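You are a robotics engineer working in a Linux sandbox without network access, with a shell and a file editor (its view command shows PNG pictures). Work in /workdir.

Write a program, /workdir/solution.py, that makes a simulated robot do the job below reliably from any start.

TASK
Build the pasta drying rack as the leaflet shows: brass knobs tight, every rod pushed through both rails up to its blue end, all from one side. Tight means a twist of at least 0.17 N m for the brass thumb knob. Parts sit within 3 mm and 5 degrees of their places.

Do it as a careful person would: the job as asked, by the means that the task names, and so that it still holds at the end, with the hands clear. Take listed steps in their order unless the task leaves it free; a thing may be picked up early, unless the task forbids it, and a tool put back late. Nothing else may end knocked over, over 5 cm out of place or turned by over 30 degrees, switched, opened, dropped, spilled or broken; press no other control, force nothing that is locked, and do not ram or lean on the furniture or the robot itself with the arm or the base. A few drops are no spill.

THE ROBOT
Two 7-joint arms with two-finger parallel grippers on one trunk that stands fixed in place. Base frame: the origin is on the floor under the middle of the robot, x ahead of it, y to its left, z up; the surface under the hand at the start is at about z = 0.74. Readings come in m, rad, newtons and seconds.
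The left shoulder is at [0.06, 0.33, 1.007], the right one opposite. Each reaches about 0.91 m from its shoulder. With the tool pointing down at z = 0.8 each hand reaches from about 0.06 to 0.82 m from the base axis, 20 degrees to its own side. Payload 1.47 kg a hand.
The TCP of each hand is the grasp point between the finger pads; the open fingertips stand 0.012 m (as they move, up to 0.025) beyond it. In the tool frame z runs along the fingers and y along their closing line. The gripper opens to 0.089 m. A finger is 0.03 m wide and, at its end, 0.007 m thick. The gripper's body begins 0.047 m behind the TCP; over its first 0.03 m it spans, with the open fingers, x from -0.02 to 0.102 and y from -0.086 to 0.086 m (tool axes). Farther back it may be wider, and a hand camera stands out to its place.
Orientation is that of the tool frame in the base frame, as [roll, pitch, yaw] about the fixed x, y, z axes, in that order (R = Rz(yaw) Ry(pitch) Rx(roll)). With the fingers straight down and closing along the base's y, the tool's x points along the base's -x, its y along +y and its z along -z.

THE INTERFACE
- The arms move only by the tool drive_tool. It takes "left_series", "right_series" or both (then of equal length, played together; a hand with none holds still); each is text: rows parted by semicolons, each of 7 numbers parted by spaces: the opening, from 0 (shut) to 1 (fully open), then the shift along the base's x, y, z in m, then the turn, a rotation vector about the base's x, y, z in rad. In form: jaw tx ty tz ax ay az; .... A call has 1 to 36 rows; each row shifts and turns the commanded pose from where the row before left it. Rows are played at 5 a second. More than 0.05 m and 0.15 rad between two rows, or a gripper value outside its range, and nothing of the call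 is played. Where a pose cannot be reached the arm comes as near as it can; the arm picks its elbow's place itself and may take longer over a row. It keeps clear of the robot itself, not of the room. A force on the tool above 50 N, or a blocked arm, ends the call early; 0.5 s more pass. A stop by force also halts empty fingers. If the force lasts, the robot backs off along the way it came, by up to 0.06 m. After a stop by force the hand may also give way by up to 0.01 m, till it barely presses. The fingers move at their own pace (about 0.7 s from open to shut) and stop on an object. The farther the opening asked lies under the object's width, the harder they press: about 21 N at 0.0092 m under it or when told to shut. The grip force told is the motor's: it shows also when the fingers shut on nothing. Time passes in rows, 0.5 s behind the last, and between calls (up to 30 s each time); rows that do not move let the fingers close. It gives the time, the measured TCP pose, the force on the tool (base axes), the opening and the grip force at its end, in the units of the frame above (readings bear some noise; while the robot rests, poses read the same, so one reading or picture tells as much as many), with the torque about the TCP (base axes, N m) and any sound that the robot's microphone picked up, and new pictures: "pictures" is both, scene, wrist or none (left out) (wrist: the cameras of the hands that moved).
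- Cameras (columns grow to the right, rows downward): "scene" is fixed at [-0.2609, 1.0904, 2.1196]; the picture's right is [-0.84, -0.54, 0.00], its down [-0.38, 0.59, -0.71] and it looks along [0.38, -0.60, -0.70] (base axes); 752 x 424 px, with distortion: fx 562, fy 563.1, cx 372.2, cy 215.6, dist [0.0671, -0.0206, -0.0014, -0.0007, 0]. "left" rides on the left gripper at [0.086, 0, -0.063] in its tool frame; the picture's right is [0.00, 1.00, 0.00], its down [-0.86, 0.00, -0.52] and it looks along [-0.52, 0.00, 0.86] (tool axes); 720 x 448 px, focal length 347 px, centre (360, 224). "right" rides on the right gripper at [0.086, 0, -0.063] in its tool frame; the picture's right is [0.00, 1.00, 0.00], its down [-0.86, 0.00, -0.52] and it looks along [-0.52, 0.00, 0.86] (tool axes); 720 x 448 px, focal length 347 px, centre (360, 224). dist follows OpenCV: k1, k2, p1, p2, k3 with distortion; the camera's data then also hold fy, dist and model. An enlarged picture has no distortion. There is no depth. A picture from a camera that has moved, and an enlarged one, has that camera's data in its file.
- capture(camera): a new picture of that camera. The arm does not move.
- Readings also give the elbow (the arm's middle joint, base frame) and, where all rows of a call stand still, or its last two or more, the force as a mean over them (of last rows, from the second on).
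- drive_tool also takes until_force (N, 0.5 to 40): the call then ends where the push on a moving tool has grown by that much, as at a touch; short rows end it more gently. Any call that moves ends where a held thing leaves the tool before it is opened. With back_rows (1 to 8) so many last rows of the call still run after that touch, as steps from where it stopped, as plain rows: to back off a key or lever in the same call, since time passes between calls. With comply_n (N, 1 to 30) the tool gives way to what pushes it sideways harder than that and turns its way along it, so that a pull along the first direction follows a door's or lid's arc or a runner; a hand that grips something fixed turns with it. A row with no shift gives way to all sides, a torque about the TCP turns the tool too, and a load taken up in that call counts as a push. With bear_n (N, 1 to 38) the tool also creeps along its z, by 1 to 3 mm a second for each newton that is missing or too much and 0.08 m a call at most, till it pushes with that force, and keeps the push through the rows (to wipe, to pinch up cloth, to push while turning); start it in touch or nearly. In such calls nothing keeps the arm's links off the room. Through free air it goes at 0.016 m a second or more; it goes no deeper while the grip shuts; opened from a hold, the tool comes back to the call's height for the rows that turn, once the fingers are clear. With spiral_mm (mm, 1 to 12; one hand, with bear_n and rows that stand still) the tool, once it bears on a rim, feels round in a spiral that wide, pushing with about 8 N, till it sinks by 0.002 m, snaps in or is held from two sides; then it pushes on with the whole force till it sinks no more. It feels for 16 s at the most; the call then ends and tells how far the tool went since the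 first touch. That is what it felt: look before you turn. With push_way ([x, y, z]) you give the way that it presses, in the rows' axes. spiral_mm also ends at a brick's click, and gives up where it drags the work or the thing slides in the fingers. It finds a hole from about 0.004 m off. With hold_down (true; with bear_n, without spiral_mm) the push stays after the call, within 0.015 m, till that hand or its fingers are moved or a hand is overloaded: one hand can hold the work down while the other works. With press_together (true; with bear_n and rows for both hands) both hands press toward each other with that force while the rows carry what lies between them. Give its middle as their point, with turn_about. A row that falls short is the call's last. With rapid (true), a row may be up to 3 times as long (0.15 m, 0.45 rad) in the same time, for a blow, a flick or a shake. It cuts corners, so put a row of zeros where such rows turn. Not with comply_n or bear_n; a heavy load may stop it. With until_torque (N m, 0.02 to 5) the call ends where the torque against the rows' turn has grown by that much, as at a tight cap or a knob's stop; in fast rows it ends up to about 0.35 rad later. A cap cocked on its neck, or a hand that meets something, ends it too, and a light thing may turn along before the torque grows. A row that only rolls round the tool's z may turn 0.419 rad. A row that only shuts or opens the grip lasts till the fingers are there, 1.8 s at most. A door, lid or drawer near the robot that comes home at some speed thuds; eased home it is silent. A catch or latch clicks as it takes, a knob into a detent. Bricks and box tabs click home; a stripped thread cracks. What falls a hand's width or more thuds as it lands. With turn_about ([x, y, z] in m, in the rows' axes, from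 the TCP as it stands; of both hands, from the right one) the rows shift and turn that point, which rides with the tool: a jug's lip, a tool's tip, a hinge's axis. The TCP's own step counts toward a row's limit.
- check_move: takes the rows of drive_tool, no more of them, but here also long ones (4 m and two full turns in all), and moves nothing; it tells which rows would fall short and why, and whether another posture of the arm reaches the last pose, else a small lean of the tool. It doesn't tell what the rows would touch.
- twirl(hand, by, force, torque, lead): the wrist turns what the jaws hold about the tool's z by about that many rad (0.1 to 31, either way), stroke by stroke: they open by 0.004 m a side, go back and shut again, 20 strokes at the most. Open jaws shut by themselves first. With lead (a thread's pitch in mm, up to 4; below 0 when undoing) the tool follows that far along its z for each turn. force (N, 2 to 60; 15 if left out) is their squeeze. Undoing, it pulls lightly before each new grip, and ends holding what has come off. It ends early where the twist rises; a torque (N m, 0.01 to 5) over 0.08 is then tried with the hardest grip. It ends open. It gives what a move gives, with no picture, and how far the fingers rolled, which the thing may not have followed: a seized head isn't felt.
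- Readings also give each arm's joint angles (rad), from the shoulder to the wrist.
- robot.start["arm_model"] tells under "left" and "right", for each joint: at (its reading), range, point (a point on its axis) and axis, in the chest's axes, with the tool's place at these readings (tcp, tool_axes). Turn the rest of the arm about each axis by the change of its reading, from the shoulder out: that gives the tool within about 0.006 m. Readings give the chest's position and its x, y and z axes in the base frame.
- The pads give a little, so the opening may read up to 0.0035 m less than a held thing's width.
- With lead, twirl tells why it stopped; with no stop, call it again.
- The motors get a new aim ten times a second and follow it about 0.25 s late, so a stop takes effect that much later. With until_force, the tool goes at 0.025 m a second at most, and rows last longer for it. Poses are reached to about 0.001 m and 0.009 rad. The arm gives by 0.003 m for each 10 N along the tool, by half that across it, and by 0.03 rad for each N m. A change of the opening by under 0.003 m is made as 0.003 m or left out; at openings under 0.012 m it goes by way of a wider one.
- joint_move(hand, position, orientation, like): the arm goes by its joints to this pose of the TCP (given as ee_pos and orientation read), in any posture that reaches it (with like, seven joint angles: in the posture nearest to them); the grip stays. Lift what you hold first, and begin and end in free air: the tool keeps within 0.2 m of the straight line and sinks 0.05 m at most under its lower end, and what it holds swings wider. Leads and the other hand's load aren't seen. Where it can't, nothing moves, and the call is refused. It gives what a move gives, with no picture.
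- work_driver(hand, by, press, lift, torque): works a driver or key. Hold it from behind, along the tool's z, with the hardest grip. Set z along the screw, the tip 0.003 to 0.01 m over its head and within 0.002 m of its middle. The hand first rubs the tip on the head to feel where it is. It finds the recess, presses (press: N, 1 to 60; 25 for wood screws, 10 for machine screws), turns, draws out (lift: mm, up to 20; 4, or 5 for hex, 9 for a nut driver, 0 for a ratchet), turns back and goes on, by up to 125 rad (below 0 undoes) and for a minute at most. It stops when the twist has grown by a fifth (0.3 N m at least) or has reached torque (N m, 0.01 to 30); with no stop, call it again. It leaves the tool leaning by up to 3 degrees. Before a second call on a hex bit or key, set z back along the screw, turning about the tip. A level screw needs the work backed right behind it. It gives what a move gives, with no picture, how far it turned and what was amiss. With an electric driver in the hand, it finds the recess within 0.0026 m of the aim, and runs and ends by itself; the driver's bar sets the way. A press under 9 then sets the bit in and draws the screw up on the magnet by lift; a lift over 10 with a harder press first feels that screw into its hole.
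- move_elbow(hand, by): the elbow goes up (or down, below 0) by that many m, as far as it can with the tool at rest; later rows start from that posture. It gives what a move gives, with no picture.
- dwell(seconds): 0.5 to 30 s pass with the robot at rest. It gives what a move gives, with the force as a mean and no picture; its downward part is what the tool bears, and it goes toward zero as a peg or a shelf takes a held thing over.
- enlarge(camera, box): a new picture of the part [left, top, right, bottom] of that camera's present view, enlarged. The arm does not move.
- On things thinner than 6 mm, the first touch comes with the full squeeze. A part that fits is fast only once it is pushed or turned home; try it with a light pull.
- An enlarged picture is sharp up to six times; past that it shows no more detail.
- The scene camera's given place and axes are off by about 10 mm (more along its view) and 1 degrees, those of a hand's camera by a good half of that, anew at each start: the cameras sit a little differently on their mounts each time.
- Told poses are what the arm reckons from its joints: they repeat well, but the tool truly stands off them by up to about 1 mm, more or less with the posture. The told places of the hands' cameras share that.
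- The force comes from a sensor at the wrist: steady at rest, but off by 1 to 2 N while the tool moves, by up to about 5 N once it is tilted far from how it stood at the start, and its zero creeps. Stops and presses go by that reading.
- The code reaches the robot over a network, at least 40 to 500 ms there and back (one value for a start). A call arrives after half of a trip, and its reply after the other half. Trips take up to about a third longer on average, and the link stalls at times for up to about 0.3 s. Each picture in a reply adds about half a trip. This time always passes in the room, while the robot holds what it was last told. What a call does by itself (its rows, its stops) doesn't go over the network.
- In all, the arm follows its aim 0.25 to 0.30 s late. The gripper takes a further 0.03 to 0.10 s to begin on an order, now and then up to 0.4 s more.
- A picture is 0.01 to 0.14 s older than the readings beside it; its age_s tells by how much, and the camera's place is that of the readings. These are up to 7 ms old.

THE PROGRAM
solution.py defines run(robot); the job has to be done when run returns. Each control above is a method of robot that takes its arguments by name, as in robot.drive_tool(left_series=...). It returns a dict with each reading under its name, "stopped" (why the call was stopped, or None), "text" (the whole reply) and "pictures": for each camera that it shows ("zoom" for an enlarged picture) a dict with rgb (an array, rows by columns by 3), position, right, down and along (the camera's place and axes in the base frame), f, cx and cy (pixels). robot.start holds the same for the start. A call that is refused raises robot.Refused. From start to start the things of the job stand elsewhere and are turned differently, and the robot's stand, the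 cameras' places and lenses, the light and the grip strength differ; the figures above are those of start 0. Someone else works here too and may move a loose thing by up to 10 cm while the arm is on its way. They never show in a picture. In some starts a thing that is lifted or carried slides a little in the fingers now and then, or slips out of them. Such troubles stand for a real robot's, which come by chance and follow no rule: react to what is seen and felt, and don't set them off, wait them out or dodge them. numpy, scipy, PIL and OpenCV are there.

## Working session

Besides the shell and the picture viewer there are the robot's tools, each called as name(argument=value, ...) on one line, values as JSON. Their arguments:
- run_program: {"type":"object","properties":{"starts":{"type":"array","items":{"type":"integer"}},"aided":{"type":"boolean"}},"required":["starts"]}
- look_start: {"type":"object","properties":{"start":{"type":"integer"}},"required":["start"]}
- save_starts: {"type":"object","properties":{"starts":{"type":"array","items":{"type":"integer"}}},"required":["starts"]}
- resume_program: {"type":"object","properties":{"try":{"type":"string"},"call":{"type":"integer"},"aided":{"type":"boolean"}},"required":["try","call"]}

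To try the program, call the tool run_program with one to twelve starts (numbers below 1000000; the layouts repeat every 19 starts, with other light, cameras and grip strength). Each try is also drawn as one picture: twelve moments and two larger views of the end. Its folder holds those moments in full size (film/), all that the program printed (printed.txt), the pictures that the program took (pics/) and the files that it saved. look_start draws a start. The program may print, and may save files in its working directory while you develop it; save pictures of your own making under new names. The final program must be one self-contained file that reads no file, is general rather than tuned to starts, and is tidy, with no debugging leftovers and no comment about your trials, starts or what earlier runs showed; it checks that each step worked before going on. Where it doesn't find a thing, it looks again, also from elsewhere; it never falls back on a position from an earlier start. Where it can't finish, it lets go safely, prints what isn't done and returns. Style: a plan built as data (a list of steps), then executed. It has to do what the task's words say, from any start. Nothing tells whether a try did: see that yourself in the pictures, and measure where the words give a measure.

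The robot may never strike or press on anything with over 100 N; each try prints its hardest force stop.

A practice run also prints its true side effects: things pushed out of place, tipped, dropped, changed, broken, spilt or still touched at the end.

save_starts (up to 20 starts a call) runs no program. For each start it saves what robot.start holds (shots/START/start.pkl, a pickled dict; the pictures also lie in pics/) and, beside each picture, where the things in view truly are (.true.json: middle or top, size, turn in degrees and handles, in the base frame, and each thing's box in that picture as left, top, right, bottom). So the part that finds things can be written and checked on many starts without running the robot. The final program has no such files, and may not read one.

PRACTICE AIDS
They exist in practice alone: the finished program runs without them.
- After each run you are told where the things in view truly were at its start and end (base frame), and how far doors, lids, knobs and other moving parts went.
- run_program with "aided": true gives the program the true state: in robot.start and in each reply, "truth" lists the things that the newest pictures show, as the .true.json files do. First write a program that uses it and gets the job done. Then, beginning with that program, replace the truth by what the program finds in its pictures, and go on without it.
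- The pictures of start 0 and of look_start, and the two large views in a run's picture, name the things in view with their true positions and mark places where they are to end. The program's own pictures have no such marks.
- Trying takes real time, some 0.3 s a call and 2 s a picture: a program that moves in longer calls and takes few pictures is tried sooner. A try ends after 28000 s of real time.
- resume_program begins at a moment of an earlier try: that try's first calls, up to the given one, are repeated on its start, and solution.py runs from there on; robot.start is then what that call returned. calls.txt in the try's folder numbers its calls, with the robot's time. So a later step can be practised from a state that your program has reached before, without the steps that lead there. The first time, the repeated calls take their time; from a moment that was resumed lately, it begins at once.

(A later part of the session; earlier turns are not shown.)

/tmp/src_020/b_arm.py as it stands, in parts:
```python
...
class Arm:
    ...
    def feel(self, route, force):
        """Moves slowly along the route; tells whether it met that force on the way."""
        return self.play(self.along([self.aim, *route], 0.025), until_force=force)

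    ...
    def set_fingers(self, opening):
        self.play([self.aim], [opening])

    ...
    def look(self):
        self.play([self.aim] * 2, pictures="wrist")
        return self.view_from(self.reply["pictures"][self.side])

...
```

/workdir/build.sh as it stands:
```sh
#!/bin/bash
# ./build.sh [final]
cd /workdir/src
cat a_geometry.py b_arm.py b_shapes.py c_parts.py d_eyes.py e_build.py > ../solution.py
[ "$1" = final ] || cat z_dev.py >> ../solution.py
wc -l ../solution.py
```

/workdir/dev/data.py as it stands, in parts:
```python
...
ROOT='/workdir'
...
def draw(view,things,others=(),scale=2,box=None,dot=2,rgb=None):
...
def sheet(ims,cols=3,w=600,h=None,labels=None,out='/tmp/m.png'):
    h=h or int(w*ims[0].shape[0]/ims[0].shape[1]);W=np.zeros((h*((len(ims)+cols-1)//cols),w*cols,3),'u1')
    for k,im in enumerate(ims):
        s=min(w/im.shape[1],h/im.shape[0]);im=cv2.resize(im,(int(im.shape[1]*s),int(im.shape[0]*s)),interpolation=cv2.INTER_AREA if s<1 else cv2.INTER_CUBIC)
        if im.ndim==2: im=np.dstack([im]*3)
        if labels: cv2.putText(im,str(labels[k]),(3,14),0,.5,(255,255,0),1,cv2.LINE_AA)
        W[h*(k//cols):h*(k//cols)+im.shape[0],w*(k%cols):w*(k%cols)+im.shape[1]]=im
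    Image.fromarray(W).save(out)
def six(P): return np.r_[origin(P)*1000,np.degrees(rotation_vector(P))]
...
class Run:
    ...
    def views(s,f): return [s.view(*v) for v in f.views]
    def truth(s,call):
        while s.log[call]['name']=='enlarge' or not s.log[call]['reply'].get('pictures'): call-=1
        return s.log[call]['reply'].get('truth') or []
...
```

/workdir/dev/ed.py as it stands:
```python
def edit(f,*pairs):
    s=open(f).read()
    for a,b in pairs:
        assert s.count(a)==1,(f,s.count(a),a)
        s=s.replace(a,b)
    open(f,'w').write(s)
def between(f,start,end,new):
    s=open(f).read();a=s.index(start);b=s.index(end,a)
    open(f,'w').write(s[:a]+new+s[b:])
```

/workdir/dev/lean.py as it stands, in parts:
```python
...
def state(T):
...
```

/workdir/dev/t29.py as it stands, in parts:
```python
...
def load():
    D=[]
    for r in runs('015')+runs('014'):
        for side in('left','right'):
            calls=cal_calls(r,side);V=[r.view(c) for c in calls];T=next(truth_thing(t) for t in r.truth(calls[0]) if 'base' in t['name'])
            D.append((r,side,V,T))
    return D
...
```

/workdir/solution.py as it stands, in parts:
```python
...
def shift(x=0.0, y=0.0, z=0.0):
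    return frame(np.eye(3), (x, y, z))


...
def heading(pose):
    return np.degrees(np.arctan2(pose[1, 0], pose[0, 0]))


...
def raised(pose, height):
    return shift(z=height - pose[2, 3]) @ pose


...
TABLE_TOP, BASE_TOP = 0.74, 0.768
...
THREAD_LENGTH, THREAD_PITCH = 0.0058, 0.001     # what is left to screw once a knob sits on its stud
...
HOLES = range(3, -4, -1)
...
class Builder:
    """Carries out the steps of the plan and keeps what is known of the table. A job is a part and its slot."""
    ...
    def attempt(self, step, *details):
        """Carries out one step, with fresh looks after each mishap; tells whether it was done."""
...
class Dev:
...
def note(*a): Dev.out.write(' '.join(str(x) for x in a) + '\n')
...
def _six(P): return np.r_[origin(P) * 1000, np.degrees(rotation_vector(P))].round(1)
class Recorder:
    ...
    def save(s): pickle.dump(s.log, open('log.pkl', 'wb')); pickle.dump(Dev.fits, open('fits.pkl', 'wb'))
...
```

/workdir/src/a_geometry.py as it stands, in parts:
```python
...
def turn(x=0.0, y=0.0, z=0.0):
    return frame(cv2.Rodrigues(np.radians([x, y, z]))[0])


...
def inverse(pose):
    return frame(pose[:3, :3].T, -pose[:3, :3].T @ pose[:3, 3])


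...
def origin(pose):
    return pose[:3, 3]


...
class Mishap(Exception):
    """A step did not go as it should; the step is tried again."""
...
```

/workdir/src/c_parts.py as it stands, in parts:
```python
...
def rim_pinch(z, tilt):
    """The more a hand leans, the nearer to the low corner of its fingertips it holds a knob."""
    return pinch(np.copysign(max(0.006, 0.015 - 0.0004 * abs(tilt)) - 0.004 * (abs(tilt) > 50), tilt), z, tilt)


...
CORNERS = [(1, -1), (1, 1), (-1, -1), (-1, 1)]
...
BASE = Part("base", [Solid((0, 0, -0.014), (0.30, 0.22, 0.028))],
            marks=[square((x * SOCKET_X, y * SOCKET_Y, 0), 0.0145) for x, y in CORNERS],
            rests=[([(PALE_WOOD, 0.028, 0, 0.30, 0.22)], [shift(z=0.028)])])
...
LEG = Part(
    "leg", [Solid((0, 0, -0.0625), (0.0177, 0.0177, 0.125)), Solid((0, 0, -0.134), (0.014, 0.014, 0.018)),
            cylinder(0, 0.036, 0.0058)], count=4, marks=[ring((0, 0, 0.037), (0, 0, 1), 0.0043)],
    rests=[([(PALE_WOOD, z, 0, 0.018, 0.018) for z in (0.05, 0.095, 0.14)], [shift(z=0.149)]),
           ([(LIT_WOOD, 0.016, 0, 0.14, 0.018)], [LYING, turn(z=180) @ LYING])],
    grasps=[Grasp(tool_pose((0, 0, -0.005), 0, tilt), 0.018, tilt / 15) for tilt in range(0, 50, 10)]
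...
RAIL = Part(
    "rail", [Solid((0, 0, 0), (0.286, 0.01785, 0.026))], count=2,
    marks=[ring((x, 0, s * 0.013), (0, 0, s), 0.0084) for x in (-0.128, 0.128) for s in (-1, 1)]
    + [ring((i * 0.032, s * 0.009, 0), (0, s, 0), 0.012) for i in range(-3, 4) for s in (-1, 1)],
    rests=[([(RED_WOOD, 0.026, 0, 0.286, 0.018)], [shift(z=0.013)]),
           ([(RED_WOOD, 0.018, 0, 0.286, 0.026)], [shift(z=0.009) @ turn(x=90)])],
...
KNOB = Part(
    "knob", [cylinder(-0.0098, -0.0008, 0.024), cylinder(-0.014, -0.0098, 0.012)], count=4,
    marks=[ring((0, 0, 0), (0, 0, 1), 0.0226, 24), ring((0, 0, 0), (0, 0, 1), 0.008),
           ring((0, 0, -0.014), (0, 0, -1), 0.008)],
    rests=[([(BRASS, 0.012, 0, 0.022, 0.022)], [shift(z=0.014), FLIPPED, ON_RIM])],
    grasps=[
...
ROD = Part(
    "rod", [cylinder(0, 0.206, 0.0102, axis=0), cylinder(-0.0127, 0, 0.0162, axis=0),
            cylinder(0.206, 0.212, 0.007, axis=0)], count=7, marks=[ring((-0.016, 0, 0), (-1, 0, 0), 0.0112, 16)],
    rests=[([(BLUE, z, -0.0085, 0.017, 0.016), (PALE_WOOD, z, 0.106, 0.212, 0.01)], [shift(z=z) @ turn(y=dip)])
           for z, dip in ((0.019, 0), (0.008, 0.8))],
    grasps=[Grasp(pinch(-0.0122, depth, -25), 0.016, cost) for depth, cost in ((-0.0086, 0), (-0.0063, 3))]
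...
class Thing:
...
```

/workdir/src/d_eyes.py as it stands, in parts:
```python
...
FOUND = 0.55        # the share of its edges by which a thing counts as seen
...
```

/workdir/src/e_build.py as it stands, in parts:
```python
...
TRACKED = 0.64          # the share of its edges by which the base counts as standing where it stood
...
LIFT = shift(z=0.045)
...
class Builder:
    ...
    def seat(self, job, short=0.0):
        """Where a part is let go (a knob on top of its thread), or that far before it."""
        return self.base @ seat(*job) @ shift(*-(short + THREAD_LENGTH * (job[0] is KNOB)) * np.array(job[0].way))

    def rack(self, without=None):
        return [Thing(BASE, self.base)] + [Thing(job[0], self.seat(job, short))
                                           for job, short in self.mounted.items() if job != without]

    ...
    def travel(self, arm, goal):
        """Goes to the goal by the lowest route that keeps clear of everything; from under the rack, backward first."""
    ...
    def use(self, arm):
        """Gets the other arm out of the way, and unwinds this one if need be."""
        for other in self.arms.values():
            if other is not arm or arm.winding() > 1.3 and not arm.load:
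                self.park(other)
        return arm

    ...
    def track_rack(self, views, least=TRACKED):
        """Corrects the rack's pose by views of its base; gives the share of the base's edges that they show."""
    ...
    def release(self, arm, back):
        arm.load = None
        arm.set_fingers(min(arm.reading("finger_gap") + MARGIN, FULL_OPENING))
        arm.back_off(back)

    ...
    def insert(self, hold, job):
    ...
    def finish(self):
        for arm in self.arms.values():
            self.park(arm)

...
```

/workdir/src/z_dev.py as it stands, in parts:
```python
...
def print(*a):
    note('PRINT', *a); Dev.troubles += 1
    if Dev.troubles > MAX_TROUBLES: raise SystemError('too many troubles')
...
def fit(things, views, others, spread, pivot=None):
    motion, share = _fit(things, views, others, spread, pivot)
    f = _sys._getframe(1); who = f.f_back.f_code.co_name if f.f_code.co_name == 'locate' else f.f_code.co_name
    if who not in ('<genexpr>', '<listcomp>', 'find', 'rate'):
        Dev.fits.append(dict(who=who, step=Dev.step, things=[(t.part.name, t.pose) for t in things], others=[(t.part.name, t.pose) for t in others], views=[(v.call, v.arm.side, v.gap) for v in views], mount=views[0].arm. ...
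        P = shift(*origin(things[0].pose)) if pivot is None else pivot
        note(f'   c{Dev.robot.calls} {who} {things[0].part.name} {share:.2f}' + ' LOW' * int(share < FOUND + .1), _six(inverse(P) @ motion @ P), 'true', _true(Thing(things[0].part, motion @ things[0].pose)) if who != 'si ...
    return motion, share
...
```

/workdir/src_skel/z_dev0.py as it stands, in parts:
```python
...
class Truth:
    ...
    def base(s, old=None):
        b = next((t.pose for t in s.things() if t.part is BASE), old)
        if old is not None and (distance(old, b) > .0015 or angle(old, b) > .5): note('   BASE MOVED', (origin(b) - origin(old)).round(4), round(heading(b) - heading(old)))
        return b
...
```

```bash
cd /workdir/dev; cat > t53.py <<'E'
from data import *
import lean
ims=[]
for d in sorted(glob.glob(ROOT+'/runs/022_*')):
    R=Run(os.path.basename(d))
    for f in [f for f in R.fits if f.who=='sight']:
        V=R.views(f);base=f.others[0].pose
        jobs=[(LEG,c) for c in CORNERS]+[(RAIL,s) for s in(-1,1)]+[(KNOB,c) for c in CORNERS]+[(ROD,h) for h in range(-3,4)]
        mk=lambda base:{j:Thing(j[0],base@seat(*j)) for j in jobs}
        out=[]
        for sp in ((3,3,1,.2,.2,1),(3,3,.2,.05,.05,1)):
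            m,shb=fit([Thing(BASE,base)],V,list(mk(base).values()),sp);b=m@base
            T=mk(b);B=Thing(BASE,b);o=[]
            for near in ([T[RAIL,-1]],[T[RAIL,-1],T[KNOB,(-1,-1)],T[KNOB,(1,-1)]],[T[RAIL,1]]):
                m2,sh=fit(near,V,[B]+[t for t in T.values() if t not in near],(2,2,1,.1,.1,.2),near[0].pose)
                o.append(round(six(inverse(near[0].pose)@m2@near[0].pose)[1],1))
            out.append((six(inverse(base)@b).round(1).tolist(),round(shb,2),o))
        s=lean.state(R.truth(f.views[0][0]))
        print(R.name[-3:],f.part.name,len(V),*out,'true',s and [r[1] for r in s[1]],s and s[3])
        if f.part is KNOB: ims.append(draw(V[0],[B,*T.values()],dot=1))
sheet(ims[:4],2,800)
E
python3 t53.py | sed 's/np.float64//g'
```

```text
136 rail 1 ([-0.3, 0.0, 0.0, 0.0, 0.0, 0.1], (0.99), [(-1.2), (-1.2), (-0.5)]) ([-0.3, 0.0, 0.0, 0.0, 0.0, 0.1], (0.99), [(-1.3), (-1.2), (-0.5)]) true [-1.0, -1.0] [0, 0, 0, 0]
141 rail 1 ([-0.1, 0.0, 0.0, 0.0, 0.0, 0.1], (0.98), [(1.9), (2.0), (-0.6)]) ([-0.1, 0.0, 0.0, 0.0, 0.0, 0.1], (0.97), [(1.9), (2.0), (-0.6)]) true [2.4, -1.3] [1, 0, 1, 0]
141 knob 1 ([0.0, -0.1, 0.2, 0.0, -0.0, 0.2], (0.98), [(2.7), (2.4), (0.3)]) ([0.0, -0.0, 0.1, 0.0, 0.0, 0.1], (0.98), [(2.7), (2.4), (0.5)]) true [2.4, -1.3] [1, 0, 1, 0]
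141 rail 1 ([-0.1, 0.0, 0.0, 0.0, 0.0, 0.0], (0.97), [(1.2), (1.2), (-0.6)]) ([-0.1, 0.0, 0.0, 0.0, 0.0, 0.0], (0.97), [(1.1), (1.3), (-0.6)]) true [1.4, -1.3] [1, 0, 1, 0]
141 knob 1 ([0.0, -0.2, 0.3, 0.0, -0.0, -0.1], (0.98), [(1.7), (1.4), (0.5)]) ([0.0, -0.1, 0.1, 0.0, 0.0, -0.0], (0.98), [(1.6), (1.3), (0.5)]) true [1.4, -1.3] [1, 0, 1, 0]
141 rail 1 ([-0.1, 0.0, 0.0, 0.0, 0.0, 0.0], (0.97), [(0.7), (1.2), (-0.8)]) ([-0.1, 0.0, 0.0, 0.0, 0.0, 0.0], (0.97), [(0.8), (1.1), (-0.8)]) true [1.4, -1.3] [1, 0, 1, 0]
200 rail 1 ([0.4, 0.0, -0.0, -0.0, -0.0, -0.0], (0.99), [(0.1), (0.3), (0.2)]) ([0.4, 0.0, -0.0, -0.0, -0.0, -0.0], (0.99), [(0.1), (0.4), (0.0)]) true [-0.4, -0.6] [0, 0, 0, 0]
201 rail 1 ([-0.3, 0.1, 0.0, -0.1, -0.1, -0.1], (0.98), [(-1.3), (-1.2), (-0.7)]) ([-0.2, 0.0, 0.0, -0.0, -0.0, -0.0], (0.97), [(-1.0), (-1.0), (-0.3)]) true [0.3, -0.2] [0, 0, 0, 0]
202 rail 1 ([-0.2, -0.1, 0.0, -0.0, -0.0, 0.1], (0.97), [(1.1), (1.1), (-0.6)]) ([-0.1, -0.1, 0.0, -0.0, -0.0, 0.1], (0.97), [(1.2), (1.2), (-0.5)]) true [1.5, -1.1] [1, 0, 1, 0]
202 knob 1 ([0.0, 0.3, 0.4, 0.0, 0.0, -0.0], (0.98), [(2.2), (1.8), (0.0)]) ([0.1, 0.5, 0.2, 0.0, 0.0, 0.0], (0.96), [(2.0), (1.6), (0.0)]) true [1.5, -1.1] [1, 0, 1, 0]
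202 rail 1 ([-0.1, -0.1, 0.0, 0.1, 0.1, -0.0], (0.97), [(0.9), (1.2), (-0.2)]) ([-0.2, -0.0, 0.0, 0.0, 0.0, -0.0], (0.97), [(0.8), (1.0), (-0.3)]) true [1.3, -1.0] [1, 0, 1, 0]
203 rail 1 ([-0.1, 0.0, 0.0, 0.0, 0.0, 0.0], (0.99), [(-0.6), (-0.6), (-0.5)]) ([-0.1, 0.0, 0.0, 0.0, 0.0, 0.0], (0.99), [(-0.6), (-0.6), (-0.5)]) true [-0.2, -0.8] [0, 0, 0, 0]
204 rail 1 ([-0.1, 0.1, 0.0, -0.1, -0.0, -0.0], (0.96), [(1.7), (1.7), (-0.8)]) ([-0.0, 0.1, 0.0, -0.0, -0.0, -0.0], (0.96), [(1.8), (1.9), (-0.7)]) true [3.0, 0.0] [1, 0, 1, 0]
204 knob 1 ([0.0, 0.1, 0.2, 0.0, 0.0, 0.1], (0.98), [(3.0), (2.8), (0.6)]) ([0.0, 0.2, 0.1, 0.0, 0.0, 0.1], (0.98), [(2.9), (2.8), (0.6)]) true [3.0, 0.0] [1, 0, 1, 0]
204 rail 1 ([-0.1, -0.0, 0.0, -0.0, -0.0, -0.0], (0.98), [(0.9), (1.1), (-0.8)]) ([-0.1, -0.1, 0.0, -0.0, -0.0, -0.0], (0.98), [(0.9), (1.2), (-0.7)]) true [2.0, 0.0] [1, 0, 1, 0]
205 rail 1 ([-0.1, -0.0, 0.0, 0.0, 0.0, -0.0], (0.98), [(-0.0), (0.1), (0.1)]) ([-0.1, 0.0, 0.0, 0.0, 0.0, -0.0], (0.98), [(-0.1), (0.0), (-0.0)]) true [0.0, -0.8] [0, 0, 0, 0]
206 rail 1 ([-0.2, 0.1, 0.0, -0.0, -0.0, -0.0], (0.98), [(-1.4), (-1.3), (-0.2)]) ([-0.2, 0.1, 0.0, -0.0, -0.0, -0.0], (0.98), [(-1.4), (-1.2), (-0.1)]) true [-0.1, 0.1] [0, 0, 0, 0]
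208 rail 1 ([-0.2, 0.0, 0.0, -0.0, 0.0, -0.1], (0.99), [(-0.7), (-0.6), (0.2)]) ([-0.2, 0.0, 0.0, -0.0, 0.0, -0.1], (0.99), [(-0.8), (-0.7), (0.2)]) true [-0.7, -0.1] [0, 0, 0, 0]
209 rail 1 ([0.0, 0.0, 0.0, 0.0, 0.0, 0.0], (0.99), [(1.7), (2.5), (-0.5)]) ([-0.0, 0.0, 0.0, 0.0, 0.0, 0.0], (0.99), [(1.7), (2.4), (-0.6)]) true [2.5, -0.4] [1, 0, 1, 0]
209 knob 1 ([0.0, -0.5, 0.1, 0.0, -0.0, -0.0], (0.96), [(3.2), (3.3), (0.5)]) ([0.0, -0.5, 0.0, 0.0, 0.0, -0.1], (0.96), [(3.2), (3.3), (0.5)]) true [2.5, -0.4] [1, 0, 1, 0]
209 rail 1 ([-0.0, -0.1, 0.0, -0.0, -0.0, -0.0], (0.98), [(0.8), (1.5), (-0.6)]) ([0.0, -0.2, 0.0, -0.0, -0.0, -0.0], (0.98), [(0.9), (1.6), (-0.6)]) true [1.6, -0.4] [1, 0, 1, 0]
```

View /tmp/m.png

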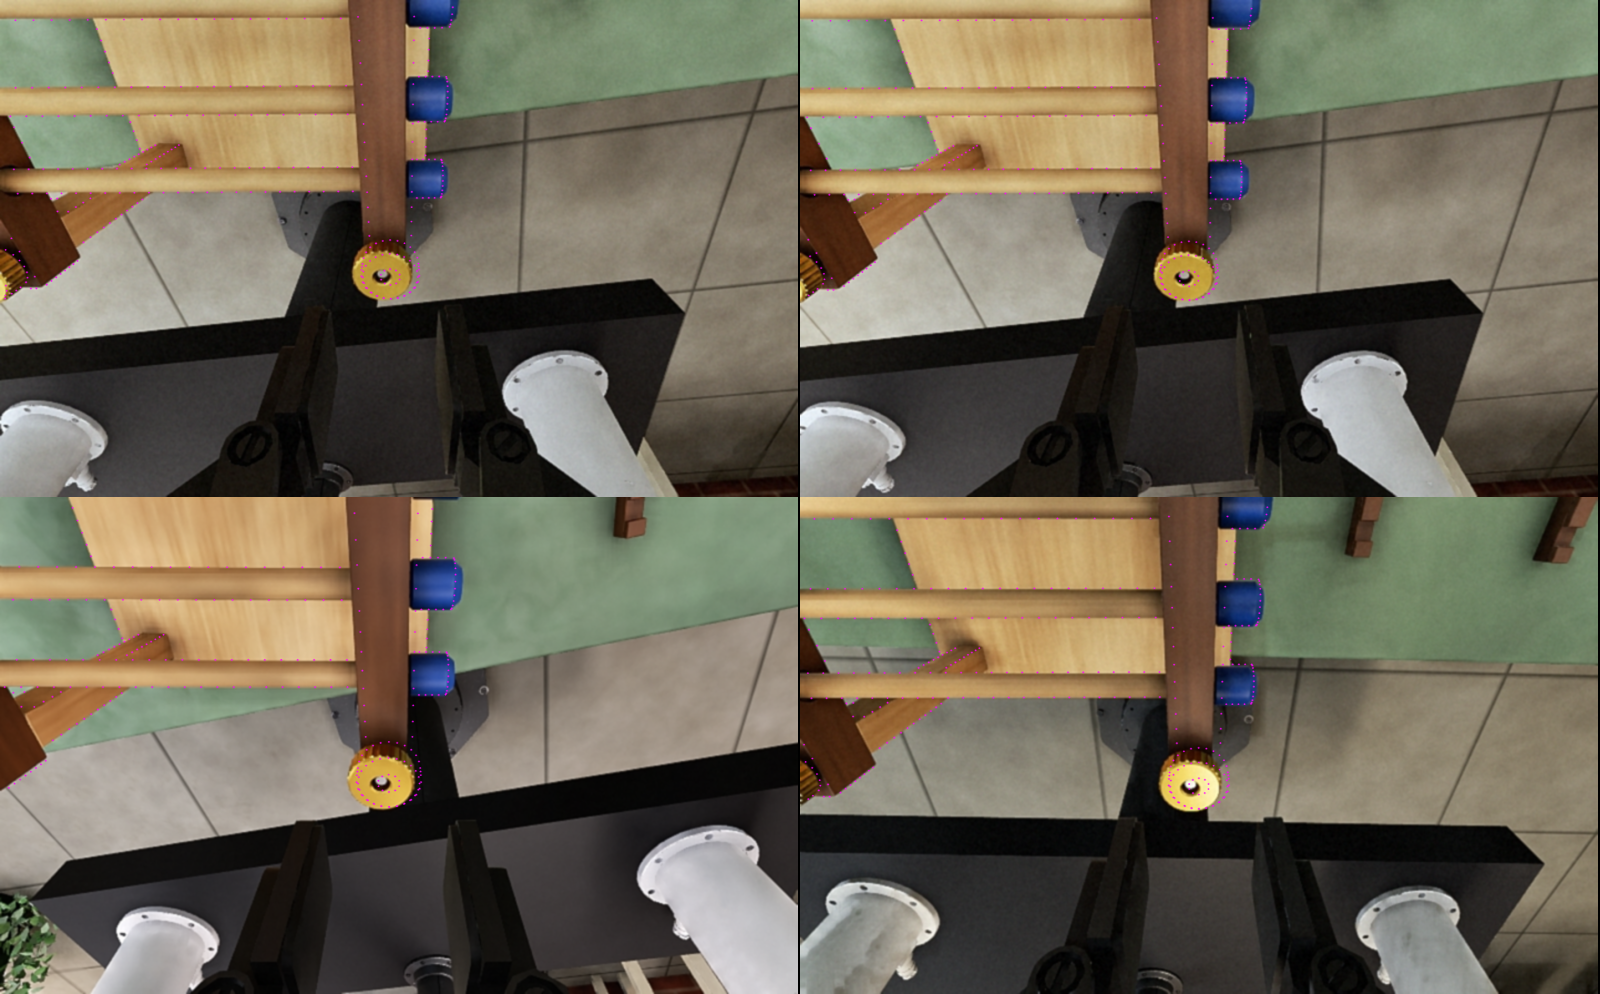

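```bash
cd /workdir; python3 - <<'E'
import sys;sys.path.insert(0,'dev')
from ed import *
f='src/e_build.py'
between(f,'''    # Setting the rack straight.
''','''    def finish(self):''','''    # Ending, and starting over.

    def straighten(self):
        """Pressing the rods may tip the rail at their heads, as its legs have play; a pinch on a knob rights it."""
        arm, job = self.arms["right"], (KNOB, (-1, -1))
        straddle = seat(*job) @ turn(z=180) @ rim_pinch(-0.011, 0)
        for _ in range(3):
            arm.opening = 0.04
            self.travel(self.use(arm), LIFT @ self.base @ straddle)
            views = [arm.look()]
            tracked = self.track_rack(views) > TRACKED
            upright = self.base @ seat(*job)
            motion, share = fit([Thing(KNOB, upright)], views, self.rack(job), (2, 2, 1, 0.1, 0.1, 0.2))
            if not tracked or share < FOUND:
                raise Mishap("the rack is not where it was")
            if abs(origin(inverse(upright) @ motion @ upright)[1]) < 0.0015:
                return
            if arm.feel([self.base @ straddle], 6):
                raise Mishap("the fingers met the knob")
            arm.set_fingers(0)
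            self.release(arm, 0.04)
        raise Mishap("the rack leans")

''')
E
python3 - <<'E'
import pickle,numpy as np
np.set_printoptions(precision=2,suppress=True,linewidth=200)
L=[l for l in pickle.load(open('/workdir/runs/022_start141/log.pkl','rb')) if 'refused' not in l]
for j in L[0]['reply']['arm_model']['left']['joints'] if 'joints' in L[0]['reply']['arm_model']['left'] else [L[0]['reply']['arm_model']['left']]: print(j)
for i in range(148,168):
    r=L[i]['reply'];kw=L[i]['kw'];print(i,L[i]['name'],len(kw.get('left_series','').split(';')),np.array(r['left_ee_pos']),np.array(r['left_joint angles']),np.array(r['left_elbow']))
E
sed -n 95,110p runs/022_start141/out.txt | cut -c1-200; grep -h "out of reach" runs/0{17,18,20,22}_*/out.txt | cut -c1-200
```

```text
{'at': [0.94021, -0.31887, -0.27332, 2.05251, -0.0857, 1.39836, -2.44521], 'range': [[-3.05433, 3.05433], [-2.02458, 2.05949], [-3.05433, 3.05433], [-0.05236, 3.15905], [-3.05433, 3.05433], [-1.65806, 3.10669], [-3.05433, 3.05433]], 'point': [[0.06, 0.33, 0.0], [0.06, 0.33, 0.0], [0.0058, 0.4042, 0.2782], [0.0456, 0.3738, 0.2941], [0.3192, 0.1543, 0.3111], [0.3192, 0.1543, 0.3111], [0.3775, 0.1057, 0.214]], 'axis': [[0.0, 0.0, -1.0], [0.8077, 0.5896, 0.0], [0.1848, -0.2532, -0.9496], [0.6266, 0.7747, -0.0846], [-0.7566, 0.6308, 0.1724], [0.6403, 0.7681, -0.0003], [0.0009, -0.0003, 1.0]], 'slides': [False, False, False, False, False, False, False], 'tcp': [0.3774, 0.1057, 0.0642], 'tool_axes': [[-1.0, -0.0014, 0.0009], [-0.0014, 1.0, 0.0003], [-0.0009, 0.0003, -1.0]]}
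148 drive_tool 2 [ 0.54 -0.02  0.99] [ 1.1   0.47 -0.61  1.45  0.27  1.31  0.35] [0.17 0.19 1.25]
PRINT Trouble in mount: the left hand can't reach its aim
   TRUTH [('base', [0.525, -0.105, 0.754], -97.0, 0), (' leg', [0.642, -0.205, 0.84], -97.0, 0), (' leg', [0.662, -0.037, 0.84], -97.0, 0), (' leg', [0.387, -0.174, 0.84], 173.0, 0), (' leg', [0.408, 
   put_down [500.2 357.3 754.    0.   -0.1 179.5] c 164
   c170 find_rack base 0.77 [-0.2 -3.3  0.4  0.   0.2 -0.1] true [-0.1  1.  -0.4] tilt 0
   c170 track_rack base 0.99 [-0.   0.  -0.1  0.  -0.  -0. ] true [-0.1  1.  -0.3] tilt 0
   c170 find_rack base 0.77 [ -1.8 -15.    0.4   0.    0.2   0.3] true [-0.1  1.  -0.4] tilt 0
   c170 track_rack base 0.99 [-0.   0.  -0.1  0.  -0.  -0. ] true [-0.1  1.  -0.3] tilt 0
   find rod 7 of 7 5s [[0.661, -0.384, 0.759], [0.536, -0.382, 0.759], [0.494, -0.382, 0.759], [0.576, -0.382, 0.759], [0.621, -0.384, 0.759], [0.746, -0.384, 0.76], [0.704, -0.383, 0.759]]
   find leg 0 of 0 0s []
   find rail 0 of 0 0s []
   find knob 4 of 4 1s [[0.499, 0.356, 0.749], [0.502, 0.281, 0.749], [0.449, 0.322, 0.749], [0.851, 0.279, 0.749]]
   c185 track_rack base 0.99 [-0.2  0.   0.3  0.  -0.  -0. ] true [ 0.   1.  -0.3] tilt 0
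   c185 sight_seat leg 0.83 [ 0.9 -0.3  0.   0.1 -0.  -0. ] true 
   c185 measure knob 0.47 LOW [ -0.2   0.1 -11.9   0.    0.   -0. ] true -
   c185 measure knob 0.47 LOW [ -0.2   0.1 -11.9   0.    0.   -0. ] true -
   c189 track_rack base 0.96 [ 0.5  0.   0.3 -0.1  0.1  0.1] true [-0.4  1.  -0.3] tilt 0
     call 137 t 330.4  ['left hand out of reach, approached as far as the arm can: row 12 (row 12: joint 1 at its end (1 is at the shoulder); short by 0.004 m and 0.0 rad)']
     call 222 t 538.0  ['left hand out of reach, approached as far as the arm can: row 10 (row 10: joint 7 at its end (1 is at the shoulder); short by 0.004 m and 0.0 rad)']
     call 81 t 235.3  ['left hand out of reach, approached as far as the arm can: row 9 (row 9: joint 7 at its end (1 is at the shoulder); short by 0.004 m and 0.0 rad)']
     call 182 t 502.2  ["left hand out of reach, approached as far as the arm can: row 16 (row 16: the arm would meet the robot's body; short by 0.015 m and 0.052 rad)"]
     call 183 t 447.6  ['right hand out of reach, approached as far as the arm can: row 1 (row 1: joint 1 at its end (1 is at the shoulder); short by 0.024 m and 0.0 rad)']
     call 228 t 565.0  ['right hand out of reach, approached as far as the arm can: row 1 (row 1: joint 1 at its end (1 is at the shoulder); short by 0.003 m and 0.0 rad)']
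     call 160 t 362.1  ['left hand out of reach, approached as far as the arm can: row 15 (row 15: joint 7 at its end (1 is at the shoulder); short by 0.048 m and 0.052 rad)']Traceback (most recent call last):
  File "<stdin>", line 6, in <module>
KeyError: 'left_ee_pos'
```

```bash
cd /workdir; python3 - <<'E'
import pickle,numpy as np,glob
np.set_printoptions(precision=2,suppress=True,linewidth=200)
def show(run,a,b,h='left'):
    L=[l for l in pickle.load(open(f'/workdir/runs/{run}/log.pkl','rb')) if 'refused' not in l];print(run)
    for i in range(a,b):
        r=L[i]['reply'];kw=L[i]['kw']
        if h+'_ee_pos' in r: print(i,L[i]['name'],len(kw.get(h+'_series','').split(';')),np.array(r[h+'_ee_pos']),np.array(r[h+'_orientation']),np.array(r[h+'_joint angles']),np.array(r[h+'_elbow']))
show('022_start141',153,168)
for d in sorted(glob.glob('/workdir/runs/02[02]_*')):
    L=[l for l in pickle.load(open(d+'/log.pkl','rb')) if 'refused' not in l]
    for h in('left','right'):
        J=np.array([l['reply'][h+'_joint angles'] for l in L[5:] if h+'_joint angles' in l['reply']])
        print(d[-12:],h.ljust(5),abs(J).max(0),'n>2.6:',(abs(J[:,[0,2,4,6]]).max(1)>2.6).sum(),'unwinds',sum(l['name']=='joint_move' and l['kw']['hand']==h for l in L))
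E
```

```text
022_start141
153 drive_tool 2 [ 0.54 -0.02  0.97] [ 3.14 -0.01 -0.13] [ 1.09  0.46 -0.58  1.5   0.26  1.25  0.35] [0.16 0.19 1.25]
154 drive_tool 2 [ 0.54 -0.02  0.97] [ 3.14 -0.01 -0.13] [ 1.09  0.46 -0.58  1.5   0.26  1.25  0.35] [0.16 0.19 1.25]
155 drive_tool 13 [0.48 0.36 0.81] [-3.14 -0.52  0.  ] [ 0.87  0.25 -1.2   2.71 -1.09 -0.41  0.9 ] [0.16 0.29 1.29]
156 drive_tool 2 [0.48 0.36 0.81] [-3.14 -0.52  0.  ] [ 0.87  0.25 -1.2   2.71 -1.09 -0.41  0.9 ] [0.16 0.29 1.29]
157 drive_tool 2 [0.5  0.36 0.77] [ 3.14 -0.52 -0.01] [ 0.7   0.5  -1.01  2.63 -0.99 -0.58  0.92] [0.21 0.26 1.25]
158 drive_tool 1 [0.5  0.36 0.77] [ 3.14 -0.52 -0.01] [ 0.71  0.5  -1.01  2.63 -0.99 -0.58  0.92] [0.21 0.26 1.25]
159 drive_tool 4 [0.5  0.36 0.82] [ 3.14 -0.52 -0.01] [ 0.68  0.21 -1.01  2.6  -1.3  -0.33  1.09] [0.16 0.31 1.29]
160 drive_tool 19 [ 0.59 -0.05  0.99] [-3.14 -0.5  -0.49] [ 0.84  1.15 -1.38  0.44 -1.87 -1.38  3.04] [0.28 0.16 1.12]
161 drive_tool 13 [0.49 0.36 0.82] [ 3.14 -0.52 -0.01] [ 0.84  0.31 -1.19  2.57 -1.38 -0.43  1.21] [0.17 0.28 1.28]
162 drive_tool 22 [0.49 0.36 0.77] [ 3.14 -0.52 -0.01] [ 0.78  0.55 -1.1   2.61 -1.07 -0.63  1.02] [0.22 0.24 1.24]
163 drive_tool 1 [0.5  0.36 0.77] [ 3.14 -0.52 -0.01] [ 0.78  0.55 -1.1   2.61 -1.07 -0.63  1.02] [0.22 0.24 1.24]
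164 drive_tool 3 [0.47 0.36 0.82] [ 3.14 -0.52 -0.01] [ 1.    0.22 -1.36  2.69 -1.29 -0.39  1.05] [0.14 0.3  1.29]
165 drive_tool 1 [0.47 0.36 0.82] [ 3.14 -0.52 -0.01] [ 0.99  0.22 -1.36  2.69 -1.29 -0.39  1.05] [0.14 0.3  1.29]
166 drive_tool 3 [0.44 0.36 0.86] [ 3.14 -0.52 -0.  ] [ 1.5   0.36 -1.94  2.63 -1.76 -0.53  1.55] [0.12 0.25 1.29]
167 drive_tool 6 [0.36 0.42 1.09] [-3.13  0.    0.  ] [ 1.05  0.61 -1.97  1.79 -2.58 -1.6   2.17] [0.18 0.22 1.26]
/020_start78 left  [2.33 1.   2.46 2.78 1.19 1.77 2.16] n>2.6: 0 unwinds 3
/020_start78 right [1.03 0.98 1.2  2.78 1.37 1.84 2.38] n>2.6: 0 unwinds 2
/020_start80 left  [0.85 1.09 0.86 2.89 0.72 1.71 2.13] n>2.6: 0 unwinds 4
/020_start80 right [1.99 1.17 2.39 2.92 1.62 1.94 2.39] n>2.6: 0 unwinds 5
/020_start82 left  [0.84 1.03 1.06 2.92 0.55 1.59 2.16] n>2.6: 0 unwinds 2
/020_start82 right [1.02 0.94 1.24 2.83 1.6  1.86 2.41] n>2.6: 0 unwinds 2
/020_start83 left  [0.77 0.94 1.17 2.7  0.69 1.61 2.15] n>2.6: 0 unwinds 3
/020_start83 right [1.16 1.03 0.81 2.93 1.49 1.87 2.33] n>2.6: 0 unwinds 4
/020_start87 left  [1.08 1.01 1.12 2.82 1.27 1.85 2.16] n>2.6: 0 unwinds 9
/020_start87 right [1.04 1.13 1.12 2.4  0.72 1.95 2.3 ] n>2.6: 0 unwinds 5
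/020_start88 left  [1.11 1.06 1.16 2.86 1.09 1.61 2.12] n>2.6: 0 unwinds 2
/020_start88 right [1.03 0.98 1.07 2.97 1.5  1.85 2.42] n>2.6: 0 unwinds 2
/020_start89 left  [1.96 1.1  2.01 2.88 0.48 1.61 2.32] n>2.6: 0 unwinds 1
/020_start89 right [0.87 0.9  1.2  2.97 1.49 1.86 2.4 ] n>2.6: 0 unwinds 2
/020_start90 left  [1.16 1.13 1.11 2.74 1.01 1.76 2.62] n>2.6: 4 unwinds 3
/020_start90 right [1.15 0.98 0.99 2.5  1.69 1.95 2.31] n>2.6: 0 unwinds 4
/020_start91 left  [0.87 1.08 1.06 2.88 0.72 1.69 2.21] n>2.6: 0 unwinds 2
/020_start91 right [1.06 0.9  0.75 2.98 1.79 1.82 2.35] n>2.6: 0 unwinds 3
/020_start92 left  [1.09 1.32 0.96 2.96 0.61 1.64 2.15] n>2.6: 0 unwinds 2
/020_start92 right [2.18 1.42 2.59 2.98 1.72 2.21 2.4 ] n>2.6: 0 unwinds 3
/020_start93 left  [0.94 0.91 1.05 2.82 0.95 1.71 2.17] n>2.6: 0 unwinds 5
/020_start93 right [1.16 0.87 1.24 2.81 1.6  1.97 2.55] n>2.6: 0 unwinds 3
/020_start94 left  [0.95 1.13 1.12 2.75 0.74 1.68 2.14] n>2.6: 0 unwinds 2
/020_start94 right [1.81 0.96 1.85 2.92 1.38 1.78 2.4 ] n>2.6: 0 unwinds 3
022_start136 left  [0.88 1.04 1.03 2.85 1.22 1.6  2.66] n>2.6: 6 unwinds 2
022_start136 right [0.83 0.98 0.83 2.82 1.64 1.67 2.17] n>2.6: 0 unwinds 2
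022_start141 left  [1.96 1.16 2.34 2.85 2.58 1.84 3.04] n>2.6: 3 unwinds 7
022_start141 right [1.06 1.12 1.09 2.92 1.43 1.9  2.26] n>2.6: 0 unwinds 4
022_start200 left  [1.13 1.12 1.37 2.79 2.19 1.76 2.39] n>2.6: 0 unwinds 5
022_start200 right [1.09 1.06 1.07 2.94 1.56 1.85 2.34] n>2.6: 0 unwinds 4
022_start201 left  [1.08 1.01 1.05 2.81 2.12 1.82 2.58] n>2.6: 0 unwinds 6
022_start201 right [1.32 1.12 1.16 2.98 1.49 1.93 2.3 ] n>2.6: 0 unwinds 6
022_start202 left  [1.35 1.21 1.98 2.88 2.09 1.74 2.37] n>2.6: 0 unwinds 6
022_start202 right [1.84 1.48 2.14 2.99 1.57 1.88 2.42] n>2.6: 0 unwinds 5
022_start203 left  [1.23 1.14 1.4  2.85 1.38 1.84 2.47] n>2.6: 0 unwinds 5
022_start203 right [1.21 0.99 0.94 3.   1.59 1.83 2.15] n>2.6: 0 unwinds 5
022_start204 left  [1.13 1.5  1.18 2.55 1.02 1.82 2.33] n>2.6: 0 unwinds 5
022_start204 right [1.13 1.06 0.73 2.85 1.58 1.84 2.29] n>2.6: 0 unwinds 6
022_start205 left  [1.13 1.08 1.94 2.88 2.7  1.75 3.07] n>2.6: 5 unwinds 3
022_start205 right [1.4  1.19 1.27 2.95 1.85 1.85 2.36] n>2.6: 0 unwinds 5
022_start206 left  [2.17 1.41 2.67 2.9  2.08 1.75 2.82] n>2.6: 12 unwinds 4
022_start206 right [1.47 0.99 1.96 3.   1.04 1.73 2.35] n>2.6: 0 unwinds 2
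022_start207 left  [1.68 0.96 1.94 2.82 1.4  1.77 2.51] n>2.6: 0 unwinds 6
022_start207 right [1.36 0.99 0.75 2.5  0.62 1.86 2.39] n>2.6: 0 unwinds 4
022_start208 left  [1.03 1.17 1.15 2.74 0.75 1.68 2.22] n>2.6: 0 unwinds 2
022_start208 right [1.1  0.93 1.09 2.81 1.4  1.77 2.41] n>2.6: 0 unwinds 2
022_start209 left  [1.26 1.08 2.04 2.89 1.31 1.59 2.62] n>2.6: 3 unwinds 2
022_start209 right [1.16 0.99 1.12 2.99 1.51 1.79 2.37] n>2.6: 0 unwinds 2
```

```bash
cd /workdir; cat > dev/mk_resume.py <<'E'
import pickle,re,numpy as np,os
S={}
for n in (204,209,141,202):
    d=f'/workdir/runs/022_start{n}';call=int(re.search(r'=== straighten  t \S+ call (\d+)',open(d+'/out.txt').read()).group(1))
    L=[l for l in pickle.load(open(d+'/log.pkl','rb')) if 'refused' not in l];F=pickle.load(open(d+'/fits.pkl','rb'))
    cal={f['views'][0][1]:(f['mount'].tolist(),f['correction'].tolist()) for f in F}
    f=[f for f in F if f['who']=='track_rack' and f['call']<=call][-1]
    S[L[call]['reply']['time']]=dict(cal=cal,base=(f['motion']@f['things'][0][1]).tolist())
    print(n,call,L[call]['reply']['time'],open(d+'/calls.txt').read().split('\n')[call-1])
os.system('./build.sh')
open('/workdir/solution.py','a').write(f'''
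STATES={S!r}
def run(robot):
    Dev.out = open('out.txt', 'w', buffering=1); st = STATES[min(STATES, key=lambda t: abs(t - robot.start['time']))]
    start = dict(robot.start); start['pictures'] = {{h: robot.capture(camera=h)['pictures'][h] for h in ('left', 'right')}}; start.setdefault('chest position', [0, 0, 1.007])
    Dev.robot = Recorder(robot); Dev.robot.start = start
    try:
        b = Builder(Dev.robot); P = np.array(st['base']); b.base = shift(*origin(P)[:2], BASE_TOP) @ turn(z=heading(P)); b.middle = origin(raised(b.base, TABLE_TOP))
        for h, a in b.arms.items(): a.correction = np.array(st['cal'][h][1]); note(h, _six(inverse(a.mount) @ st['cal'][h][0]))
        b.mounted = {{j: 0.0 for j in [(LEG, c) for c in CORNERS] + [(RAIL, s) for s in (-1, 1)] + [(ROD, h) for h in HOLES]}} | {{(KNOB, c): -THREAD_LENGTH / 2 for c in CORNERS}}
        b.attempt(Builder.straighten); b.attempt(Builder.finish)
    except Exception: note(_tb.format_exc())
    Dev.robot.save()
''')
E
python3 dev/mk_resume.py
```

```text
1675 ../solution.py
204 678 1720.9 678 1720.9 s drive_tool
209 541 1399.6 541 1399.6 s drive_tool
141 628 1667.6 628 1667.6 s drive_tool
202 702 2030.2 702 2030.2 s drive_tool
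```

```bash
cd /workdir; ls; cat dev/mk_resume.py; grep -n "def straighten" -A70 src/e_build.py
```

```text
build.sh
dev
mont.py
pics
runs
shots
show.sh
solution.py
src
src_skel
start0
tab.py
versions
import pickle,re,numpy as np,os
S={}
for n in (204,209,141,202):
    d=f'/workdir/runs/022_start{n}';call=int(re.search(r'=== straighten  t \S+ call (\d+)',open(d+'/out.txt').read()).group(1))
    L=[l for l in pickle.load(open(d+'/log.pkl','rb')) if 'refused' not in l];F=pickle.load(open(d+'/fits.pkl','rb'))
    cal={f['views'][0][1]:(f['mount'].tolist(),f['correction'].tolist()) for f in F}
    f=[f for f in F if f['who']=='track_rack' and f['call']<=call][-1]
    S[L[call]['reply']['time']]=dict(cal=cal,base=(f['motion']@f['things'][0][1]).tolist())
    print(n,call,L[call]['reply']['time'],open(d+'/calls.txt').read().split('\n')[call-1])
os.system('./build.sh')
open('/workdir/solution.py','a').write(f'''
STATES={S!r}
def run(robot):
    Dev.out = open('out.txt', 'w', buffering=1); st = STATES[min(STATES, key=lambda t: abs(t - robot.start['time']))]
    start = dict(robot.start); start['pictures'] = {{h: robot.capture(camera=h)['pictures'][h] for h in ('left', 'right')}}; start.setdefault('chest position', [0, 0, 1.007])
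    Dev.robot = Recorder(robot); Dev.robot.start = start
    try:
        b = Builder(Dev.robot); P = np.array(st['base']); b.base = shift(*origin(P)[:2], BASE_TOP) @ turn(z=heading(P)); b.middle = origin(raised(b.base, TABLE_TOP))
        for h, a in b.arms.items(): a.correction = np.array(st['cal'][h][1]); note(h, _six(inverse(a.mount) @ st['cal'][h][0]))
        b.mounted = {{j: 0.0 for j in [(LEG, c) for c in CORNERS] + [(RAIL, s) for s in (-1, 1)] + [(ROD, h) for h in HOLES]}} | {{(KNOB, c): -THREAD_LENGTH / 2 for c in CORNERS}}
        b.attempt(Builder.straighten); b.attempt(Builder.finish)
    except Exception: note(_tb.format_exc())
    Dev.robot.save()
''')
590:    def straighten(self):
591-        """Pressing the rods may tip the rail at their heads, as its legs have play; a pinch on a knob rights it."""
592-        arm, job = self.arms["right"], (KNOB, (-1, -1))
593-        straddle = seat(*job) @ turn(z=180) @ rim_pinch(-0.011, 0)
594-        for _ in range(3):
595-            arm.opening = 0.04
596-            self.travel(self.use(arm), LIFT @ self.base @ straddle)
597-            views = [arm.look()]
598-            tracked = self.track_rack(views) > TRACKED
599-            upright = self.base @ seat(*job)
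600-            motion, share = fit([Thing(KNOB, upright)], views, self.rack(job), (2, 2, 1, 0.1, 0.1, 0.2))
601-            if not tracked or share < FOUND:
602-                raise Mishap("the rack is not where it was")
603-            if abs(origin(inverse(upright) @ motion @ upright)[1]) < 0.0015:
604-                return
605-            if arm.feel([self.base @ straddle], 6):
606-                raise Mishap("the fingers met the knob")
607-            arm.set_fingers(0)
608-            self.release(arm, 0.04)
609-        raise Mishap("the rack leans")
610-
611-    def finish(self):
612-        for arm in self.arms.values():
613-            self.park(arm)
614-
615-    def let_go(self):
616-        """Sets down what a hand still holds where it was taken, unless it is in the rack; draws the hands back."""
617-        for arm in self.arms.values():
618-            if arm.load and arm.reading("finger_gap") > 0.003 and not overlaps(arm.carried()[0], self.rack()):
619-                with suppress(Mishap):
620-                    self.put_down(arm, self.source)
621-            arm.load = None
622-            if distance(arm.aim, arm.rest) > 0.01:
623-                with suppress(Mishap):
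624-                    self.release(arm, 0.05 * (arm.aim[2, 3] < 1.0))
625-
626-    def attempt(self, step, *details):
627-        """Carries out one step, with fresh looks after each mishap; tells whether it was done."""
628-        self.tried, mishaps = [], []
629-        while len(mishaps) < 8 and mishaps.count(Lack) < 3:
630-            try:
631-                if mishaps and self.surveys:
632-                    self.survey()
633-                step(self, *details)
634-                return True
635-            except (Mishap, self.robot.Refused) as mishap:
636-                print(f"Trouble in {step.__name__}: {mishap}")
637-                mishaps.append(type(mishap))
638-                self.tried = [] if isinstance(mishap, Slip) else self.tried
639-                self.let_go()
640-        return False
641-
642-
643-PLAN = [
644-    ("raise the hands", Builder.get_ready),
645-    ("find the base", Builder.find_base),
646-    *[(f"calibrate the {side} camera", Builder.calibrate, side) for side in ("left", "right")],
647-    ("find the parts", Builder.survey),
648-    ("note their holders", Builder.note_holders),
649-    ("bring the base within reach", Builder.draw_in),
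650-    *[(f"leg {corner}", Builder.mount, LEG, corner) for corner in CORNERS],
651-    *[(f"rail {side}", Builder.mount, RAIL, side) for side in (-1, 1)],
652-    *[step for corner in CORNERS for step in ((f"knob {corner}", Builder.mount, KNOB, corner),
653-                                              (f"tighten knob {corner}", Builder.tighten, corner))],
654-    *[(f"rod {hole}", Builder.mount, ROD, hole) for hole in HOLES],
655-    # Rods creep back while later ones are pushed in, so each is measured and pressed home once more.
656-    *[(f"check rod {hole}", Builder.mount, ROD, hole) for hole in HOLES],
657-    ("straighten the rack", Builder.straighten),
658-    ("clear the hands", Builder.finish),
659-]
660-
```

resume_program(try="022_start204", call=678, aided=true)

```text
start 204: the program ran to its end; ended at 1736 s after 11 calls; force stops 0; side effects: none; picture: runs/023_start204/film.png
truly, at the start (base frame, m): pasta rack base middle [0.631, 0.036, 0.754], turned -89.0 degrees; rack leg middle [0.558, 0.445, 0.836], turned -90.0 degrees; rack leg middle [0.618, 0.445, 0.836], turned -90.0 degrees; rack leg middle [0.678, 0.445, 0.836], turned -90.0 degrees; rack leg middle [0.738, 0.445, 0.836], turned -90.0 degrees; rack rail middle [0.559, 0.246, 0.753], turned -93.0 degrees; rack rail middle [0.652, 0.311, 0.753], turned -91.0 degrees; drying rod middle [0.494, -0.237, 0.759], turned 180.0 degrees; drying rod middle [0.536, -0.237, 0.759], turned 180.0 degrees; drying rod middle [0.576, -0.237, 0.759], turned 0.0 degrees; drying rod middle [0.62, -0.237, 0.759], turned 180.0 degrees; drying rod middle [0.66, -0.237, 0.759], turned 0.0 degrees; drying rod middle [0.704, -0.237, 0.759], turned 180.0 degrees; drying rod middle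 [0.746, -0.237, 0.759], turned 180.0 degrees; brass thumb knob middle [0.603, 0.376, 0.747], turned -45.0 degrees; brass thumb knob middle [0.668, 0.358, 0.747], turned -73.0 degrees
truly, at the end (base frame, m): pasta rack base middle [0.532, 0.035, 0.754], turned -88.0 degrees; rack leg middle [0.657, 0.124, 0.84], turned -91.0 degrees; rack leg middle [0.406, -0.053, 0.84], turned 179.0 degrees; rack leg middle [0.402, 0.117, 0.84], turned -91.0 degrees; rack rail middle [0.534, -0.05, 0.906], turned -89.0 degrees; rack rail middle [0.53, 0.12, 0.906], turned -88.0 degrees; drying rod middle [0.628, 0.04, 0.905], turned -178.0 degrees; drying rod middle [0.596, 0.039, 0.905], turned -178.0 degrees; drying rod middle [0.564, 0.038, 0.905], turned 1.0 degrees; drying rod middle [0.532, 0.038, 0.905], turned -178.0 degrees; drying rod middle [0.5, 0.037, 0.905], turned 1.0 degrees; drying rod middle [0.468, 0.036, 0.905], turned 1.0 degrees; drying rod middle [0.436, 0.035, 0.905], turned -178.0 degrees; brass thumb knob middle [0.662, -0.047, 0.926], turned -81.0 degrees; brass thumb knob middle [0.406, -0.054, 0.926], turned -109.0 degrees; brass thumb knob middle [0.402, 0.117, 0.926], turned 73.0 degrees
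```

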